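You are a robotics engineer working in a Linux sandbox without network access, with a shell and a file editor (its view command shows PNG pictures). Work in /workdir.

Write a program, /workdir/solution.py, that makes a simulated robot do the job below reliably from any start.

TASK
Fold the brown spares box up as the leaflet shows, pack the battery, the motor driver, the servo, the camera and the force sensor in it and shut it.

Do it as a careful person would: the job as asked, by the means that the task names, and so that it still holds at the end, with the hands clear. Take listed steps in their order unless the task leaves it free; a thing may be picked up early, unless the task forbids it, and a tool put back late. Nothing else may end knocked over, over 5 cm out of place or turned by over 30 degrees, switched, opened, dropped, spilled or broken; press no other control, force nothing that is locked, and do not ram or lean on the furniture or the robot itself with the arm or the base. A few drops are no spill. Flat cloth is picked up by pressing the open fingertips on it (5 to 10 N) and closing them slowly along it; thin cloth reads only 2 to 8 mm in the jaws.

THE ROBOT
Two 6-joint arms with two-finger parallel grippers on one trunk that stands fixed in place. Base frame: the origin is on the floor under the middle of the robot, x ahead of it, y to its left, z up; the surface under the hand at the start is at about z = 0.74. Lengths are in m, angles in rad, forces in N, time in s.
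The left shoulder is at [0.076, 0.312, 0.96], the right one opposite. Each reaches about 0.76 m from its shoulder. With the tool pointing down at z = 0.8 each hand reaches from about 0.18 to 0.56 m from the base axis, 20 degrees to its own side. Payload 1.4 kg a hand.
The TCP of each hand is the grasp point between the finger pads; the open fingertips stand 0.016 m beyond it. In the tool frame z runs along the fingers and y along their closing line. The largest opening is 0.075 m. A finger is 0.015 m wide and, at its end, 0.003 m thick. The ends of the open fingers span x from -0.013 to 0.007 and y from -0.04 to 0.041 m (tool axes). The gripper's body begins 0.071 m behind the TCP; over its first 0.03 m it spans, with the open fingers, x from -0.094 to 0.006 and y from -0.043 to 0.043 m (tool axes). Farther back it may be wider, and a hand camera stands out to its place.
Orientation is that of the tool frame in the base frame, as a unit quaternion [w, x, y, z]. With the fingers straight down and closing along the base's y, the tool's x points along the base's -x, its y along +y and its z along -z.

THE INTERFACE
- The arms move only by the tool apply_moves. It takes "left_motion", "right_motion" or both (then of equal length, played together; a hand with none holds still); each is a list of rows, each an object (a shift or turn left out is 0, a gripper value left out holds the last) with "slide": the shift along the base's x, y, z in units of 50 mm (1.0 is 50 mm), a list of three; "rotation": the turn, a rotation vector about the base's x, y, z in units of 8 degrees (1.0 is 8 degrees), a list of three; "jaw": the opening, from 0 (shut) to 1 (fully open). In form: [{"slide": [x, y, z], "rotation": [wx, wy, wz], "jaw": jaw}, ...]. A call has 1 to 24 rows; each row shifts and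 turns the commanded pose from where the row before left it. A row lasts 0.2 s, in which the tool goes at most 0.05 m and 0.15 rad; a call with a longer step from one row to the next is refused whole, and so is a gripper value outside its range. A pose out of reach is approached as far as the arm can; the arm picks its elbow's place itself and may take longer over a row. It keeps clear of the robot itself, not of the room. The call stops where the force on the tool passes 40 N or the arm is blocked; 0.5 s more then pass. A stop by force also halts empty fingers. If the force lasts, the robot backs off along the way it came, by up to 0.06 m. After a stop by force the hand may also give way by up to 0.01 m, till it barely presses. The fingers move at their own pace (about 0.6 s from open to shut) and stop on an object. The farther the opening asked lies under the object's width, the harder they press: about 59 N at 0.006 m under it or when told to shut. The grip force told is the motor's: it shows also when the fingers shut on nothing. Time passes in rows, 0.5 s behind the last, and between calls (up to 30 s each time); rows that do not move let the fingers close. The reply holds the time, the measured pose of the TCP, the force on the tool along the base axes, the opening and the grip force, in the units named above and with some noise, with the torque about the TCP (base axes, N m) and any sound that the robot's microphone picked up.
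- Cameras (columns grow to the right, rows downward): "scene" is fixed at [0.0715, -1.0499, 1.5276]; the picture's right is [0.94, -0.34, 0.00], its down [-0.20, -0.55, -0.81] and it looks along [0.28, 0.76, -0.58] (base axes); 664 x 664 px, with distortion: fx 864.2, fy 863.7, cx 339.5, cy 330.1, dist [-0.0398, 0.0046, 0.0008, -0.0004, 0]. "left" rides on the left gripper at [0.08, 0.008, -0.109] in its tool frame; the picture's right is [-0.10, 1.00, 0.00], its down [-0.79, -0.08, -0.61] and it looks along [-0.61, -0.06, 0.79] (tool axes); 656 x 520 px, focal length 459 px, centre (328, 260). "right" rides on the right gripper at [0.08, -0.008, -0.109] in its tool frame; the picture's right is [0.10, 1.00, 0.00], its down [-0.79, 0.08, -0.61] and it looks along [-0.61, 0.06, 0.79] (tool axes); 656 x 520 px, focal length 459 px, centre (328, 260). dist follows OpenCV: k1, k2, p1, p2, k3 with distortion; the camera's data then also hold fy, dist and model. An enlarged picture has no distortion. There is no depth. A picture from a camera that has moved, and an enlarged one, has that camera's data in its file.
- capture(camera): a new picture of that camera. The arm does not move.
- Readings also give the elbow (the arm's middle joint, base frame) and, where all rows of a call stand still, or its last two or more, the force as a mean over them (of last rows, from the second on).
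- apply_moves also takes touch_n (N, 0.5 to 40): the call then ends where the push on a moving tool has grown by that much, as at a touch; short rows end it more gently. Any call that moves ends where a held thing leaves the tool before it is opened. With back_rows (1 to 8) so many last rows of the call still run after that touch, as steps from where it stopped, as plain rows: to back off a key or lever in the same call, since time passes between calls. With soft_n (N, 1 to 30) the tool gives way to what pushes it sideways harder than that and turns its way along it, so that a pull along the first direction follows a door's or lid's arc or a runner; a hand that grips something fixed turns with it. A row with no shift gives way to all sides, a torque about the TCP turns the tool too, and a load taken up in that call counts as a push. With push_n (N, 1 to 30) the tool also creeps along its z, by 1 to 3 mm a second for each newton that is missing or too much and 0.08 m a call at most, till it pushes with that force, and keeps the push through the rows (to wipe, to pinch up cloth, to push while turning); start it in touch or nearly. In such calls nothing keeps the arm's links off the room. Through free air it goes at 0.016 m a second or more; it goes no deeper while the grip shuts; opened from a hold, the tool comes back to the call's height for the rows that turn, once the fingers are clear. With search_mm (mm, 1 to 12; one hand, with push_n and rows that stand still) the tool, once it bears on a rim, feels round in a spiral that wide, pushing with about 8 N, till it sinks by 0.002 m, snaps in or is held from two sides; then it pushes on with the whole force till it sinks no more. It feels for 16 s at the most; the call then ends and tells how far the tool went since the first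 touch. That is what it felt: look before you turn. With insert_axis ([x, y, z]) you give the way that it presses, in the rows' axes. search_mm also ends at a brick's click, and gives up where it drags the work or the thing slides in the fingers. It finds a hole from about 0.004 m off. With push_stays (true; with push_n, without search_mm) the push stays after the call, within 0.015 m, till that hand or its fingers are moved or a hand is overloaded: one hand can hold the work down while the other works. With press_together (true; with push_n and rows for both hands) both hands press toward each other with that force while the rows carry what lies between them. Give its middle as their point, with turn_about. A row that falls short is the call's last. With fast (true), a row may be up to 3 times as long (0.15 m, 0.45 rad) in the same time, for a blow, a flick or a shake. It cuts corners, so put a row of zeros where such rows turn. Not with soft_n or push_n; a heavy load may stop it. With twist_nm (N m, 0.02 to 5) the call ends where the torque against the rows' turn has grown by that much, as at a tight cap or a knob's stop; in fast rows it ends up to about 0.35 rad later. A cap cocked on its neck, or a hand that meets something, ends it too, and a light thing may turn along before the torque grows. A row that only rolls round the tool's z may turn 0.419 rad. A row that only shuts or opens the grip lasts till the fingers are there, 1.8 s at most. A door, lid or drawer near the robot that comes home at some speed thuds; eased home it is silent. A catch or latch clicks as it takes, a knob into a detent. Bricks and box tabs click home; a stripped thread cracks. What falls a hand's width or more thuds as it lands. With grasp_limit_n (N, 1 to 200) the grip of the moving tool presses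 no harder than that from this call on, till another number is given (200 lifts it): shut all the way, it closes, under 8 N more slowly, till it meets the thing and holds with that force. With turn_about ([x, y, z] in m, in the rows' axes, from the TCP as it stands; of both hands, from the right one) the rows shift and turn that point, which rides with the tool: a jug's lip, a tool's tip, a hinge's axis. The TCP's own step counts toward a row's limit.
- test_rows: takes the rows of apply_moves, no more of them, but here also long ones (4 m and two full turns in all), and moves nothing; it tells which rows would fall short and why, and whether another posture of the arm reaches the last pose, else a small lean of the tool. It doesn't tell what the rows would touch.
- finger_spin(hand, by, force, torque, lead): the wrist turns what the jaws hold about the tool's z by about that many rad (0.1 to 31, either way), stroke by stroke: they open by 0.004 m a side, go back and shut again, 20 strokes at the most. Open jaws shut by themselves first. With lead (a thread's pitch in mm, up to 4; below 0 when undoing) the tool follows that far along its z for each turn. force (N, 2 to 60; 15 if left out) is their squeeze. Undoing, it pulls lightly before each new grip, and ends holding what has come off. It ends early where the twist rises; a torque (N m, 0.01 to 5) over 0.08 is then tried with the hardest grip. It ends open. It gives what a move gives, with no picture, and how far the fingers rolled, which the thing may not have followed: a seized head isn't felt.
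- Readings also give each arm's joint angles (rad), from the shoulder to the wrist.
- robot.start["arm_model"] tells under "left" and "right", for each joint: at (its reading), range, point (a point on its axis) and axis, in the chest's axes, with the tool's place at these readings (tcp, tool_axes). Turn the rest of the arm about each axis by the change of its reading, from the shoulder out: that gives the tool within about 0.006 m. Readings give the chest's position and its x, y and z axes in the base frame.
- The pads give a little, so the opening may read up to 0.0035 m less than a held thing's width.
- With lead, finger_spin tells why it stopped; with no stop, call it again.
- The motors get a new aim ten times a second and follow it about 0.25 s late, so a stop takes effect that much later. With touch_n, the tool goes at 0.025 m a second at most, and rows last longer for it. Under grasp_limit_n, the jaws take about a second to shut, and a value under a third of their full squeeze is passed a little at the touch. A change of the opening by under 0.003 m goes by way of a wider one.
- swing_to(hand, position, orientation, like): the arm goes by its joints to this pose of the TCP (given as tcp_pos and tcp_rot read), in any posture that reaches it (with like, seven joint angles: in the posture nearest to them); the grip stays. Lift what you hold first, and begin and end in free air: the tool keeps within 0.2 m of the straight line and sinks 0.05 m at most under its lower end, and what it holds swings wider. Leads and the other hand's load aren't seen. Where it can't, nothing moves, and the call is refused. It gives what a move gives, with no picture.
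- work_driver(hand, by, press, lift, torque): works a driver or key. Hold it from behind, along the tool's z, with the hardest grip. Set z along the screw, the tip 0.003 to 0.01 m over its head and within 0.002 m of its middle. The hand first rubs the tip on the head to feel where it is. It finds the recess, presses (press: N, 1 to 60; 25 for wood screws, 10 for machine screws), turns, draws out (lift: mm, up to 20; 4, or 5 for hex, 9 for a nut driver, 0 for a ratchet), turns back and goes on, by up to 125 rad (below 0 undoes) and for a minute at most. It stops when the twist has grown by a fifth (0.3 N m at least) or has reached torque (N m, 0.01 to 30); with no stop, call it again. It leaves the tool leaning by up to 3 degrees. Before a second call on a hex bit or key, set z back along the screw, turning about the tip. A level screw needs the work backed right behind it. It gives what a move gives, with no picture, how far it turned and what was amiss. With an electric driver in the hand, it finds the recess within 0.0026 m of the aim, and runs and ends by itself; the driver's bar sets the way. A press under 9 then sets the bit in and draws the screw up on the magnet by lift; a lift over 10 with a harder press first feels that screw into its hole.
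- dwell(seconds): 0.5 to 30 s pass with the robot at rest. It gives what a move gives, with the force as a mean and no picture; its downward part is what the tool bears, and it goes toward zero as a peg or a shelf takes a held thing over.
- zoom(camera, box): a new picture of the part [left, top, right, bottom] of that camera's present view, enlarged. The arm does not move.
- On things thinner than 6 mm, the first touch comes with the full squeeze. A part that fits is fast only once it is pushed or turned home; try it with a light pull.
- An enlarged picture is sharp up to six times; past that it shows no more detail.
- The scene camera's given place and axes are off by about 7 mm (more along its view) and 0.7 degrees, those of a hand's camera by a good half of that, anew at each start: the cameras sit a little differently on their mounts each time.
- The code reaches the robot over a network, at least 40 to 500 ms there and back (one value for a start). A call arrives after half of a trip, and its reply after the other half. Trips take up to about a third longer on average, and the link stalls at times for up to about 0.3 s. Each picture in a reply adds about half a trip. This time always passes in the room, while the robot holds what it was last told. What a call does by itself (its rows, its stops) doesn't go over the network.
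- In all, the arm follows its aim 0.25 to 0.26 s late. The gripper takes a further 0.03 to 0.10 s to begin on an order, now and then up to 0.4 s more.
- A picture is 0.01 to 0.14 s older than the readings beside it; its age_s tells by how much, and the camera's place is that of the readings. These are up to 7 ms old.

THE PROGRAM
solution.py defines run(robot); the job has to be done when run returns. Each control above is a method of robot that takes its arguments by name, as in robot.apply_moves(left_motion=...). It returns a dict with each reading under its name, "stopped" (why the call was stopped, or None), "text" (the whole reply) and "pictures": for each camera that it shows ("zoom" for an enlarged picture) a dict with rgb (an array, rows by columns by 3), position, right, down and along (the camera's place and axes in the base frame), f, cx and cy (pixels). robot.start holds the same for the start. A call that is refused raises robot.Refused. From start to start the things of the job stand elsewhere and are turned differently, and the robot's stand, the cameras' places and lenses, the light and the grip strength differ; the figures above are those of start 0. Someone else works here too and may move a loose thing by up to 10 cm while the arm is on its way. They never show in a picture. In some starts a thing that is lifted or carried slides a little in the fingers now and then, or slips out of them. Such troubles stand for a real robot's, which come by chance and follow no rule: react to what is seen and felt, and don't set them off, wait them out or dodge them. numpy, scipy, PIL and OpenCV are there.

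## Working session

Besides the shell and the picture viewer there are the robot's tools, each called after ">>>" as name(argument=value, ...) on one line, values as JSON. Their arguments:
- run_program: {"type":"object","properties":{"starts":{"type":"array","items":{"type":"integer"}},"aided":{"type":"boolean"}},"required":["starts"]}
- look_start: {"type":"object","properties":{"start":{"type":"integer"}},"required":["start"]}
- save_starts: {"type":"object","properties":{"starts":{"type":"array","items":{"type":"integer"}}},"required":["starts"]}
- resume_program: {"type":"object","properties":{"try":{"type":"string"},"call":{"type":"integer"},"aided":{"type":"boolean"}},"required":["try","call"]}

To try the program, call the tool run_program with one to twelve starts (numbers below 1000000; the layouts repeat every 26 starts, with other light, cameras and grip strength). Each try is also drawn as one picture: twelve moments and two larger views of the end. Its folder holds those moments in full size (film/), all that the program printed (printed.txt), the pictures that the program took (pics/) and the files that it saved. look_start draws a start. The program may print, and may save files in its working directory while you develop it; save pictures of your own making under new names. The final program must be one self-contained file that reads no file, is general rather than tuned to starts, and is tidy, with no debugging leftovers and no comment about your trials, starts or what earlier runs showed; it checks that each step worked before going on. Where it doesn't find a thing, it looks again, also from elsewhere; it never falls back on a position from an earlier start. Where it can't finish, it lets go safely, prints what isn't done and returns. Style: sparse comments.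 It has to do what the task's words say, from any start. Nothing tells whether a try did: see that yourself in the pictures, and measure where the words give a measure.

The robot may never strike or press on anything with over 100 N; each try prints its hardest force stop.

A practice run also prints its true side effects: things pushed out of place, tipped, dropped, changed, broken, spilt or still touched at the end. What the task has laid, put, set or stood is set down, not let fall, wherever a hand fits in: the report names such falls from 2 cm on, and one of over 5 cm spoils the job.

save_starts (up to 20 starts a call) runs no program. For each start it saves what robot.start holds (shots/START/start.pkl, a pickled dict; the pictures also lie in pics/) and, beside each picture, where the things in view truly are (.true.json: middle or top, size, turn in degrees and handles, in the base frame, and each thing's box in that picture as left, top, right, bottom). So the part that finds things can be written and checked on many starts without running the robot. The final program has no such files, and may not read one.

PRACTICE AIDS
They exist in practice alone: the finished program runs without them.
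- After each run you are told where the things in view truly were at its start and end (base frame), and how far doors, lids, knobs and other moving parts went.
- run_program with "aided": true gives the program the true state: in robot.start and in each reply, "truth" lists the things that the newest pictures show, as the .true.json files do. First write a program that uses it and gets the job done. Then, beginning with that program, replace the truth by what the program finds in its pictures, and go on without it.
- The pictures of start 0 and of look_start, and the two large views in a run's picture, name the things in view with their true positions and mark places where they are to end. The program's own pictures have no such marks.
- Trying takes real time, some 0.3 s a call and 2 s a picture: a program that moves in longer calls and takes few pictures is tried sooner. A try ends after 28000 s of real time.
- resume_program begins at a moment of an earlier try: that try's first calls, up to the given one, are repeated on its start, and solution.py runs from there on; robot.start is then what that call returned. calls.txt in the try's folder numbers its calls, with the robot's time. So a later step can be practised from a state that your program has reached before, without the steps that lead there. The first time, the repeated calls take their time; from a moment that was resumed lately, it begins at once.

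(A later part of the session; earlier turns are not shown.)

```bash
cd /workdir && W=170 ./sl 073_start12 484 596 | grep -a "fit\|STOP\|bw=" | sed 's/ d .*|/ |/'; sed -n 60,341p src/c_box.py
```

```text
  #397 fit 233/278 box 375,14,5.6 flap=62~1(64)
  #399 fit 212/224 box 378,15,5.3
  #402 fit 190/238 box 377,15,5.7 flap=63~1(64)
#408 t900 l -14,190,206 | flap=31 bw=53
#409 t902 l -14,150,224 | flap=20 bw=66
#410 t903 l -14,106,233 | flap=10 bw=78
#411 t904 l -14,61,234 | flap=1 bw=90
  #418 fit 334/378 box 374,16,5.5 bw=35~1(36) lid=3~1(-0) flap=36~8(37)
  #426 fit 124/133 box 375,15,5.6 flap=36~8
  #430 fit 123/149 box 375,14,5.4 flap=36~8
  #437 fit 88/109 box 377,18,5.0 bw=47~2 lid=126~1 flap=14~1
  #441 fit 122/138 box 376,17,5.7
  #449 fit 79/103 box 376,21,5.2 bw=111~1(36) lid=94~10 flap=8~10(37)
STOPPED the box has moved
  #455 fit 66/217 box 375,16,5.7 bw=93~1(36) lid=85~1(-0) flap=21~6(37)
  #457 fit 253/304 box 384,17,5.2 bw=88~1(36) lid=91~1(-0) flap=38~1
  #460 fit 141/164 box 379,19,5.3 bw=23~3(36) lid=84~4 flap=38~10(37)
  #464 fit 147/179 box 375,20,5.5 bw=32~2(36) lid=49~5 flap=38~10(37)
  #471 fit 84/104 box 377,19,5.4 bw=30~2 lid=133~1 flap=37~2(37)
  #475 fit 95/117 box 377,19,5.4 bw=36~2 lid=135~1 flap=38~2(37)
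def panel_at(flat):
    cell = np.clip((flat[..., :2] * 1000 - SHEET_CORNER) * SHEET_SCALE, 0, np.array(SHEET.shape[::-1]) - 1).astype(int)
    return SHEET[cell[..., 1], cell[..., 0]]


def trace_rims():
    rows = []
    for number, outline in [*enumerate(panel.outline for panel in PANELS.values()), *((0, slot) for slot in SLOTS)]:
        for a, b in zip(outline, np.roll(outline, -1, axis=0)):
            count = int(np.linalg.norm(b - a) / 4.5)
            dx, dy = unit(b - a)
            rows += [(number, *(a + (b - a) * (i + 0.5) / count) / 1000, 0, dy, -dx, 0) for i in range(count)]
    rows = np.array(rows)
    return rows[:, 0].astype(int), rows[:, 1:4], rows[:, 4:]


def chain(name):
    return chain(PANELS[name].parent) + [name] if PANELS[name].parent else []


RIM_PANEL, RIM, RIM_OUT = trace_rims()
RIM_NEXT = panel_at(RIM + 0.0008 * RIM_OUT)
RIM_CUT = RIM_NEXT == 255
FRONT = ("front wall", "wall top", "inner wall")
FRONT_EARS = ("left front ear", "right front ear")
RIM_COVERED = (np.isin(RIM_PANEL, [NAMES.index(name) for name in ("base", "inner wall", *FRONT_EARS)]) & RIM_CUT)
OUTLINE, ON_CARD, SCORED, FAINT = range(4)
CARRIES = np.array([[hinge in chain(name) for hinge in NAMES] for name in NAMES])
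GRID = np.array([(x, y, 0) for x in range(-135, 136, 10) for y in range(-185, 336, 10)]) / 1000
GRID = GRID[panel_at(GRID) < 255]


class Box:
    """Pose and crease angles of the blank, kept up to date by fitting its edges to pictures."""

    locked = False

    def __init__(self, pose):
        self.pose = pose
        self.angle = dict.fromkeys(NAMES, 0.0)
        self.doubt = dict.fromkeys(NAMES, 0.1)
        self.unseen = set()

    def expect(self, name, angle, doubt):
        self.angle[name], self.doubt[name] = angle, doubt
        (self.unseen.add if doubt > 2.5 else self.unseen.discard)(name)

    def lock(self):
        self.locked = True
        for name in (*FRONT, *FRONT_EARS, "left side", "right side"):
            self.expect(name, {"wall top": 79, "inner wall": 100}.get(name, 90), 0.1)

    def middle(self, name):
        return apply(self.frame(name), np.r_[PANELS[name].outline.mean(0) / 1000, 0])

    def frames(self, changed=()):
        angle = {**self.angle, **dict(changed)}
        frames = {None: self.pose @ shift(z=CARD / 2)}
        for name, panel in PANELS.items():
            frames[name] = frames[panel.parent] @ panel.hinge @ ry(-angle[name]) @ inv(panel.hinge)
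        return np.array([frames[name] for name in NAMES])

    def frame(self, name, changed=()):
        return self.frames(changed)[NAMES.index(name)]

    def hinge(self, name):
        """Frame on a crease: x toward the unfolded panel, z to the side that it folds to."""
        return self.frame(PANELS[name].parent) @ PANELS[name].hinge

    def cloud(self, changed=(), without=()):
        flat, owner = np.r_[GRID, RIM[::2]], np.r_[panel_at(GRID), RIM_PANEL[::2]]
        T = self.frames(changed)[owner]
        points = np.einsum("nij,nj->ni", T[:, :3, :3], flat) + T[:, :3, 3]
        return points[~np.isin(owner, [NAMES.index(name) for name in without])]

    def edges(self, view, changed=(), among=None):
        """Edge points that the view should show: panel, point, pixel, normal, width in pixels, kind."""
        frames, eye = self.frames(changed), view.pose[:3, 3]
        index = np.arange(len(RIM)) if among is None else np.flatnonzero(among[RIM_PANEL])
        owner, T, cut = RIM_PANEL[index], frames[RIM_PANEL[index]], RIM_CUT[index]
        middle = np.einsum("nij,nj->ni", T[:, :3, :3], RIM[index]) + T[:, :3, 3]
        out, face = np.einsum("nij,nj->ni", T[:, :3, :3], RIM_OUT[index]), T[:, :3, 2]
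        sight = unit(eye - middle)
        along, facing = np.cross(face, out), dot(face, sight)
        across = unit(np.cross(along, sight))
        across *= np.sign(dot(across, out))[:, None]
        other = np.where(cut, owner, RIM_NEXT[index])
        next_face = frames[other, :3, 2]
        scored = (other > owner) & (facing > 0.3) & (dot(next_face, sight) > 0.1)
        corner = (face + next_face) / np.maximum(1 + dot(face, next_face), 0.5)[:, None]
        lift = CARD / 2 * np.where((cut | scored)[:, None], corner * np.sign(facing)[:, None], across)
        point = middle + lift
        uv = view.project(point)
        normal = unit((view.project(point + 0.001 * along) - uv)[:, ::-1] * (1, -1))
        normal *= np.sign(dot(normal, view.project(point + 0.001 * across) - uv))[:, None]
        far = np.where(cut[:, None], middle - lift, point + 0.004 * out * scored[:, None])
        band = np.maximum(dot(view.project(far) - uv, normal), 0)
        beyond = middle + across * (np.abs(dot(lift, across)) + 0.001)[:, None]
        hidden, backed = np.zeros((2, len(index)), bool)
        for number, panel in enumerate(frames):
            source, targets = apply(inv(panel), eye), apply(inv(panel), [point, beyond])
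            reach = source[2] / (source[2] - targets[..., 2:] + 1e-12)
            hit = (panel_at(source + reach * (targets - source)) == number) & (owner != number) & (reach[..., 0] > 0)
            hidden |= hit[0] & (reach[0, :, 0] < 1)
            backed |= hit[1]
        kind = np.select([scored, ~backed, band > 1], [SCORED, OUTLINE, ON_CARD], FAINT)
        keep = ~hidden & (cut | (kind != FAINT)) & ((np.abs(facing) > 0.04) | (band > 3))
        keep &= ~(scored & np.isin(other, [NAMES.index("wall top"), NAMES.index("inner wall")]))
        keep &= ~(RIM_COVERED[index] & self.locked)
        if among is not None:
            keep &= scored | among[other]
        keep &= view.shows(uv) & view.shows(uv + normal * (band[:, None] + 3))
        return [values[keep] for values in (np.minimum(owner, other), point, uv, normal, band, kind)]

    @staticmethod
    def contrast(view, uv, normal, band, kind, reach):
        """How much each place along each normal looks like a scored line, or like an edge with its fluted cut face."""
        steps = np.arange(-reach, reach + 1)[None, :, None, None]
        beside = np.linspace(-7.5, 7.5, 6)[None, None, :, None] * (normal[:, ::-1] * (1, -1))[:, None, None]

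        def read(image, *offsets):
            places = (uv[:, None, None] + (steps + np.reshape(offset, (-1, 1, 1, 1))) * normal[:, None, None] for offset in offsets)
            return np.array([sample(image, place + beside) for place in places])

        inside, face, end, outside = read(view.warmth, -1.5, 1.5, band - 1.5, band + 1.5).mean(3)
        drop = 0.6 * (inside - face) + np.where(kind == ON_CARD, -0.5, 0.4)[:, None] * (end - outside)
        lines = read(view.level, -3, 0.3 * band, 0.7 * band, band + 3)
        flutes = np.tensordot((-0.5, 0.5, 0.5, -0.5), lines.std(3) / (lines.mean(3) + 20), 1)
        wide = np.clip(band[:, None] / 3 - 1, 0, 1)
        edge = np.minimum(drop / (np.maximum(inside, 0) + 15) + wide * flutes, 1.03 - wide + 3 * flutes)
        shades = lines.mean(3)
        step = np.abs(shades[0] - shades[3]) - 0.5 * np.abs(shades[0] + shades[3] - shades[1] - shades[2])
        edge = np.maximum(edge, np.minimum(1.5 * step / (shades[0] + 20), 0.25) * ((kind != OUTLINE) & (band < 3))[:, None])
        left, middle, right = read(view.level, -band, 0, band).mean(3)
        valley = np.minimum((left + right) / 2 - middle, 2 * (np.minimum(left, right) - middle)) / (middle + 1)
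        shown = view.shows(uv[:, None] + steps[..., 0] * normal[:, None])
        return shown * np.where((kind == SCORED)[:, None], 2.8 * valley * (inside > 14) * (valley < 0.2), edge)

    def sure(self):
        return CARRIES @ np.array([self.doubt[name] > 2.5 for name in NAMES]) == 0

    def search_pose(self, view, spread, swing):
        opened = {name: min(angle, 60) for name, angle in self.angle.items() if self.doubt[name] > 2.5}
        _, point, _, normal, _, kind = self.edges(view, opened, self.sure())
        if len(kind) < 10:
            return
        card = blur(view.brown & view.free, 4) / (blur(view.free, 4) + 1e-3)
        slope = -10 * np.dstack(np.gradient(card)[::-1]) * view.free[..., None]
        dark = cv2.morphologyEx(blur(np.log(view.level), 2.5), cv2.MORPH_BLACKHAT, np.ones((21, 21), np.uint8))
        features = np.dstack([slope, np.clip(dark / 0.06 - 0.4, 0, 0.8) * (card > 0.6) * view.free]).astype(np.float32)
        due = np.c_[normal * (kind == OUTLINE)[:, None], np.choose(kind, (0.5, 1, 1, 0.5))]
        steps = np.arange(-int(spread / 0.003), int(spread / 0.003) + 1) * 0.003
        moves = np.array([(x, y, 0) for x in steps for y in steps])
        best, few = (0, self.pose), slice(None, None, 1 + len(kind) // 150)
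        for yaw in np.arange(-int(swing / 1.5), int(swing / 1.5) + 1) * 1.5:
            turned = apply(self.pose @ rz(yaw) @ inv(self.pose), point[few])
            score = dot(sample(features, view.project(turned + moves[:, None])), due[few]).sum(1)
            score *= 1 - 0.1 * dot(moves, moves) / spread ** 2 - 0.1 * (yaw / swing) ** 2
            if score.max() > best[0]:
                best = (score.max(), shift(*moves[score.argmax()]) @ self.pose @ rz(yaw))
        self.pose = best[1]

    def search_angle(self, view, name, taken):
        """Tries all angles of a doubtful crease on the edges not taken yet and returns whether one stands out."""
        expected, number = self.angle[name], NAMES.index(name)
        tried = np.arange(-40 if "ear" in name else -6, 70 if name == "inner wall" else 135, 2.0)
        if name == "wall top" or self.doubt[name] < 5:
            tried = expected + np.arange(-3, 3.1, 0.25) * self.doubt[name]
        scores = -0.3 * np.log1p(((tried - expected) / self.doubt[name]) ** 2 / 2)
        for i, angle in enumerate(tried):
            owner, _, uv, normal, band, kind = self.edges(view, {name: angle}, CARRIES[:, number])
            if len(owner):
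                seen = np.clip(self.contrast(view, uv, normal, band, kind, 3).max(1), 0, 0.3) - 0.13
                seen = np.where(sample(taken, uv) > 0.5, np.minimum(seen, 0.03), seen)
                scores[i] += np.where((owner == number) & (kind != FAINT), seen, np.maximum(seen, 0))[kind != SCORED].sum()
        self.angle[name] = tried[np.argmax(scores)]
        return scores.max() > scores[np.abs(tried - self.angle[name]) > 15].max(initial=-9) + 0.6

    def fit(self, view, spread=0.02, swing=6, camera=(0.002, 0.4), reaches=(12, 8, 5, 4, 3, 3)):
        """Fits box and camera to the view. Returns, for each panel, how many edge points were due and found."""
        if spread > 0.004:
            self.search_pose(view, spread, swing)
        doubts = np.array([self.doubt[name] for name in NAMES])
        sigma = np.r_[[camera[0]] * 3, np.radians([camera[1]] * 3), spread, spread, np.radians(np.r_[swing, doubts])]
        moved, view.ambiguous = np.zeros(len(sigma)), []
        if doubts.max() > 2.5:
            self.refine(view, sigma, moved, reaches[:3], self.sure())
            taken = np.zeros(view.free.shape, np.float32)
            for _, _, uv, normal, _, kind in zip(*self.edges(view, among=self.sure())):
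                ends = [tuple(map(int, uv + side * normal[::-1] * (1, -1))) for side in (-7, 7)]
                cv2.line(taken, *ends, int(kind == OUTLINE), 7)
            view.ambiguous = [name for name in NAMES if self.doubt[name] > 2.5 and not self.search_angle(view, name, taken)]
        due, found, view.covariance = self.refine(view, sigma, moved, reaches)
        for name, doubt in zip(NAMES, np.degrees(np.sqrt(np.diag(view.covariance)[9:]))):
            self.doubt[name] = min(self.doubt[name], max(doubt, 1.0))
        return due, found

    def silhouette(self, view):
        shape = np.zeros(view.free.shape, bool)
        for panel, T in zip(PANELS.values(), self.frames()):
            for z in (-CARD / 2, CARD / 2):
                shape |= view.outline(apply(T, np.insert(panel.outline / 1000, 2, z, axis=1)), hull=False)
        return shape

    def track(self, view, spread, swing):
        """Fits to the view, searching more widely if need be. Returns whether the fit is to be believed."""
        before, tries, suspects = (self.pose, view.pose, dict(self.angle), dict(self.doubt)), [], []
        _, patches = cv2.connectedComponents(grow(view.brown, -2).astype(np.uint8))
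        for reach, turning, doubting in ((spread, swing, False), (max(spread, 0.05), max(swing, 12), False), (0.03, 8, True)):
            self.pose, view.pose, self.angle = before[0], before[1], dict(before[2])
            self.doubt = {name: 10 if doubting and name in suspects else doubt for name, doubt in before[3].items()}
            due, found = self.fit(view, reach, turning)
            shape, bare = self.silhouette(view), (np.abs(view.tint) < 0.12) & (view.level > 100)
            wrong = grow(view.free & np.where(shape, bare, (patches > 0) & np.isin(patches, patches[shape])), -3).sum() / 4000
            score = found.sum() / (due.sum() + 5) - min(wrong, 0.25)
            seen = found @ CARRIES >= np.maximum(6, 0.5 * due @ CARRIES)
            tries.append((score - 0.01 * len(tries), seen, view.ambiguous, self.pose, view.pose, self.angle, self.doubt))
            amiss = ((found < 0.5 * due - 5) | (score < 0.7)) & [before[3][name] > 0.5 for name in NAMES]
            suspects += itertools.compress(NAMES, amiss)
            if score > 0.85 and not amiss.any():
                break
        score, seen, ambiguous, *state = max(tries, key=lambda entry: entry[0])
        view.score = score, len(tries)
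        self.pose, view.pose, self.angle, self.doubt = state if score > 0.52 else before
        for name, shown in zip(NAMES, seen & (score > 0.52)):
            if not shown:
                self.angle[name] = before[2][name]
            if shown and self.doubt[name] < 5 and not set(chain(name)[-1 - ("ear" in name):]) & set(ambiguous):
                self.unseen.discard(name)
            else:
                self.doubt[name] = before[3][name]
        return score > 0.52

    def refine(self, view, sigma, moved, reaches, among=None):
        due, found, weight = np.zeros(len(NAMES)), np.zeros(len(NAMES)), np.diag(sigma ** -2.0)
        for reach in reaches:
            owner, point, uv, normal, band, kind = self.edges(view, among=among)
            if len(owner) < 8:
                break
            contrast = self.contrast(view, uv, normal, band, kind, reach + 1)
            steps = np.arange(-reach, reach + 1)
            peak = np.argmax(contrast[:, 1:-1] * (1 - 0.4 * (steps / reach) ** 2), axis=1)
            before, top, after = (contrast[np.arange(len(peak)), peak + i] for i in range(3))
            miss = steps[peak] + np.clip((after - before) / (2 * np.maximum(2 * top - before - after, 1e-3)), -1, 1)
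            trust = np.where(kind >= SCORED, 0.25, 0.5) * np.clip(top / 0.15 - 0.7, 0, 1) / (1 + (miss / (0.45 * reach)) ** 2) ** 2
            pull = np.stack([dot(view.project(point + 1e-4 * axis) - uv, normal) for axis in np.eye(3)], axis=1) / 1e-4
            hinges = self.frames() @ np.array([panel.hinge for panel in PANELS.values()])
            folds = -dot(np.cross(point[:, None] - hinges[:, :3, 3], pull[:, None]), hinges[:, :3, 1]) * CARRIES[owner]
            J = np.c_[-pull, -np.cross(point - view.pose[:3, 3], pull),
                      pull[:, :2], np.cross(point - self.pose[:3, 3], pull)[:, 2], folds]
            weight = J.T @ (trust[:, None] * J) + np.diag(sigma ** -2.0)
            step = np.linalg.solve(weight, J.T @ (trust * miss) - moved / sigma ** 2)
            moved += step
            view.pose = nudged(view.pose, step[:6])
            self.pose = shift(*step[6:8]) @ self.pose @ rz(np.degrees(step[8]))
            for name, change in zip(NAMES, np.degrees(step[9:])):
                self.angle[name] += change
            met = (top > 0.13) & (np.abs(miss) < 2 + (kind == SCORED))
            due, found = (np.bincount(owner[counted], minlength=len(NAMES)) for counted in (met | (kind != FAINT), met))
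        return due, found, np.linalg.inv(weight)


def find_blank(views):
    """Rough pose of the flat blank from the brown in the views, and how well it fits."""
    cell, half = 0.005, 75
    ground = np.stack(np.meshgrid(np.arange(-0.2, 1.15, cell), np.arange(-0.8, 0.8, cell), [TABLE + CARD]), axis=-1)[:, :, 0]
    votes = np.zeros(ground.shape[:2], np.float32)
    for view in views:
        bare = ~view.brown & (view.level > 90)
        votes += sample((view.free * (view.brown - 0.6 * bare)).astype(np.float32), view.project(ground))
    votes = np.clip(votes, -0.8, 1)
    steps = np.arange(-half, half + 1) * cell
    patch = np.stack(np.meshgrid(steps, steps, [0]), axis=-1)[:, :, 0]
    best = (-1, None)
    for yaw in range(-180, 180, 3):
        shape = (panel_at(apply(rz(-yaw), patch)) < 255).astype(np.float32)
        _, score, _, (column, row) = cv2.minMaxLoc(cv2.matchTemplate(votes, shape / shape.sum(), cv2.TM_CCORR))
        if score > best[0]:
            best = (score, on_table(*ground[row + half, column + half, :2], yaw))
    return best
```

```bash
cd /workdir && cat tools/fits.py; ./py tools/fits.py 073_start12 3 0.66 418 426 437 449 490 503
```

```text
# fits.py [runprefix|-] [cols] [scale] [calls...]: overlays of the fits of a run
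from dev import *
def fitviews(d):
    log=loaddir(d);out=[]
    for f in pickle.load(open(d+'/fits.pkl','rb')):
        p=list(log[f['i']][2]['pictures'].values())
        if p: f['pic']=p[0];out.append(f)
    return out
def restore(f,key='post'):
    v=View(withrgb(f['pic']));v.pose=f['cam' if key=='post' else 'cam0'];v.free=np.unpackbits(f['free'])[:v.free.size].reshape(v.free.shape)>0
    b=Box(f[key][0]);b.angle,b.doubt=dict(f[key][1]),dict(f[key][2]);return b,v
if __name__=='__main__':
    A=sys.argv[1:]+['-','3','0.7'][len(sys.argv)-1:]
    d=sorted(glob.glob('runs/*' if A[0]=='-' else f'runs/{A[0]}*'))[-1]
    F={f['n']:f for f in fitviews(d)};ims=[]
    for n,f in F.items():
        if A[3:] and str(n) not in A[3:]: continue
        im=overlay(*restore(f),float(A[2]));cv2.putText(im,str(n),(5,25),0,0.8,(255,0,255),2);ims.append(im)
    grid(ims,int(A[1]))
```

View /workdir/v/a.png

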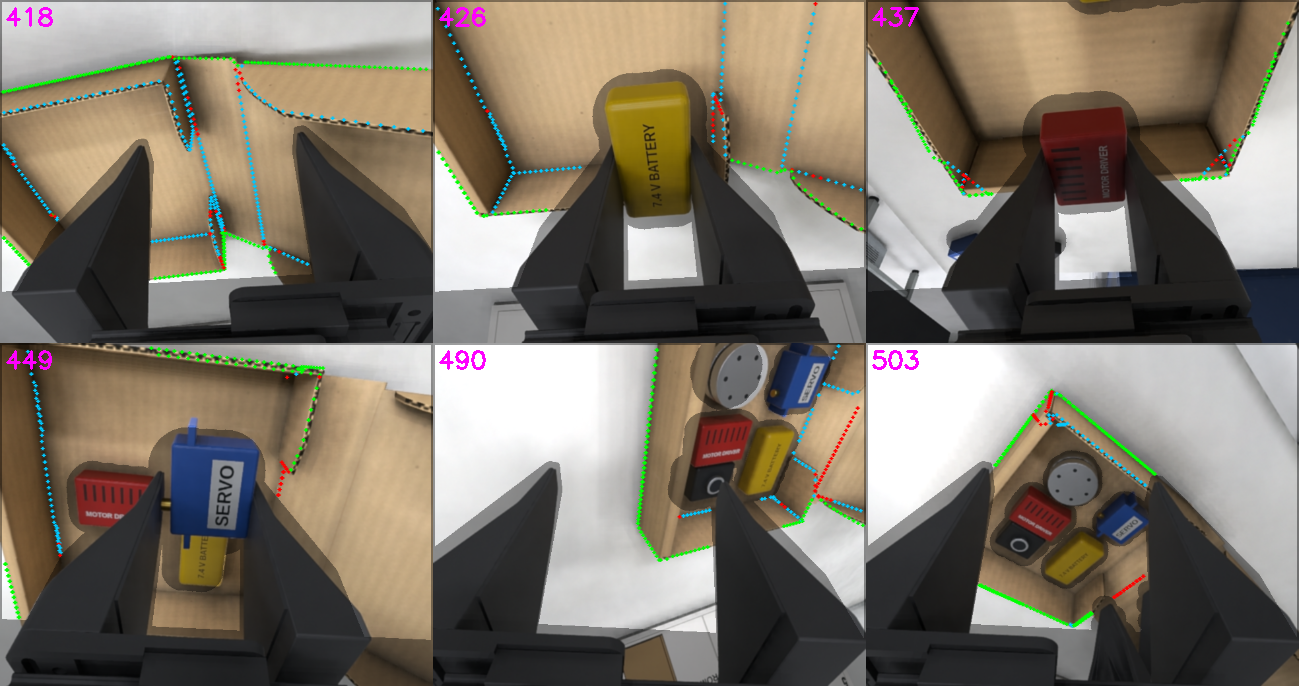

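```bash
cd /workdir && cp -r src exp/src_073 && cat tools/ed.py && cat tools/dry2.py | head -90 && grep -n "def grips" -A8 src/c_parts.py
```

```text
def sub(f,a,b,n=1):
    f='/workdir/src/'+f if '/' not in f else f
    s=open(f).read(); assert s.count(a)>=1,(f,a); open(f,'w').write(s.replace(a,b) if n==0 else s.replace(a,b,n))
def between(f,a,b,new):
    f='/workdir/src/'+f if '/' not in f else f
    s=open(f).read(); i=s.index(a); j=s.index(b,i) if b else len(s); open(f,'w').write(s[:i]+new+s[j:]); return s[i:j]
# whole-job kinematic dry run on a known layout
from dry import *
import builtins
def world(s):
    S=pickle.load(open('/workdir/set.pkl','rb'))[s];return S['T']
def job(T,seed=0):
    b=make(Job,*T['brown spares box']['centre'][:2],T['brown spares box']['yaw'],seed)
    for p in b.parts: p.pose=on_table(*T[p.name]['centre'][:2],T[p.name]['yaw']);p.lying=True
    return b
class V: pass
def glance(s,arm):
    s.rig.play();v=V();v.parts=[p for p in s.parts if p not in(s.left.load,s.right.load)]
    for p in v.parts: p.lying=True
    return v
def look(s,arm,*a):
    v=glance(s,arm);v.parts=[];s.box.unseen.clear();s.lost=False;return v
Bench.glance=glance;Bench.look=look;Arm.trust=lambda s,v:None
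_w=Arm.width
_bg=Mover.best_grasp
def bg(s,part,places):
    t=time.time();arm,h=_bg(s,part,places);arm.fake=h.span;CPU.append(time.time()-t);return arm,h
Mover.best_grasp=bg;CPU=[]
_put=Mover.put
def put(s,arm,*a): _put(s,arm,*a);arm.fake=0
Mover.put=put
Arm.width=property(lambda s:max(getattr(s,'fake',0)-2,_w.fget(s)))
_r=Folder.roll_front
def r(s):
    _r(s);s.box.lock()
Folder.roll_front=r
if __name__=='__main__':
  for n in map(int,sys.argv[2:]):
    print('=== layout',n);b=job(world(n));t=time.time();CPU.clear();R=b.rig.robot
    try:
        b.lay_out();b.make_room(0.005);print('room',b.room(np.array([p.pose[:3,3] for p in b.parts])).round(3),[p.pose[:2,3].round(2).tolist() for p in b.parts],R.t)
        if sys.argv[1]=='all': b.fold_tray();b.fold_lid()
        else:
            b.settle();b.box.lock();b.box.angle.update({'left back ear':90,'right back ear':90,'left wing':95,'right wing':95,'flap':37,'back wall':36})
        t1=R.t;b.fill();t2=R.t;print([((inv(b.box.pose)@p.pose)[:2,3]*1e3).round().tolist()+[round(heading(inv(b.box.pose)@p.pose))] for p in b.parts]);b.close();b.retire()
        print('sim',round(t1),round(t2-t1),round(R.t-t2),'cpu',round(time.time()-t),'plan',np.round(max(CPU),1))
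    except Failed as e: print('FAILED',e)
32:    def grips(self):
33-        """Cost, turn of the jaws against the part, and width between them."""
34-        length, width, _ = self.size
35-        across = [(0, 0, width), (3 if length < 55 else 45, 90, length)]
36-        return [(cost + 1.3 * abs(skew), turned + half + skew, span / cosd(skew) + 16 * sind(abs(skew)))
37-                for cost, turned, span in across for half in (0, 180) for skew in (0, -10, 10, -20, 20) if span < 55 or not skew]
38-
39-    def balls(self, pose=None):
40-        steps = [np.linspace(9 - side / 2, side / 2 - 9, int(side / 16) + 1) for side in self.size[:2]]
--
104:    def grips(self):
105-        return [(cost + 25, turned, span + 14) if abs(sind(turned)) > 0.7 else (cost, turned, span + 4) for cost, turned, span in super().grips()]
106-
107-    def masks(self, view):
108-        return [view.tint < -0.5]
109-
110-    def marked(self, view, patch, pose):
111-        return 0.03 < np.mean((view.tint[patch] > -0.3) & (view.level[patch] > 85)) < 0.4
112-
--
133:    def grips(self):
134-        return [(0, turned, 44) for turned in range(0, 360, 15)]
135-
136-    def balls(self, pose=None):
137-        return np.insert(apply(self.pose if pose is None else pose, np.insert(0.011 * COMPASS[::4], 2, 0.009, axis=1)), 3, 0.012, axis=1)
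138-
139-    def masks(self, view):
140-        return [(blur(view.tint, 1.5) < limit) & (view.tint > -0.3) & (view.level > 45) for limit in (-0.04, -0.02, 0.2)]
141-
```

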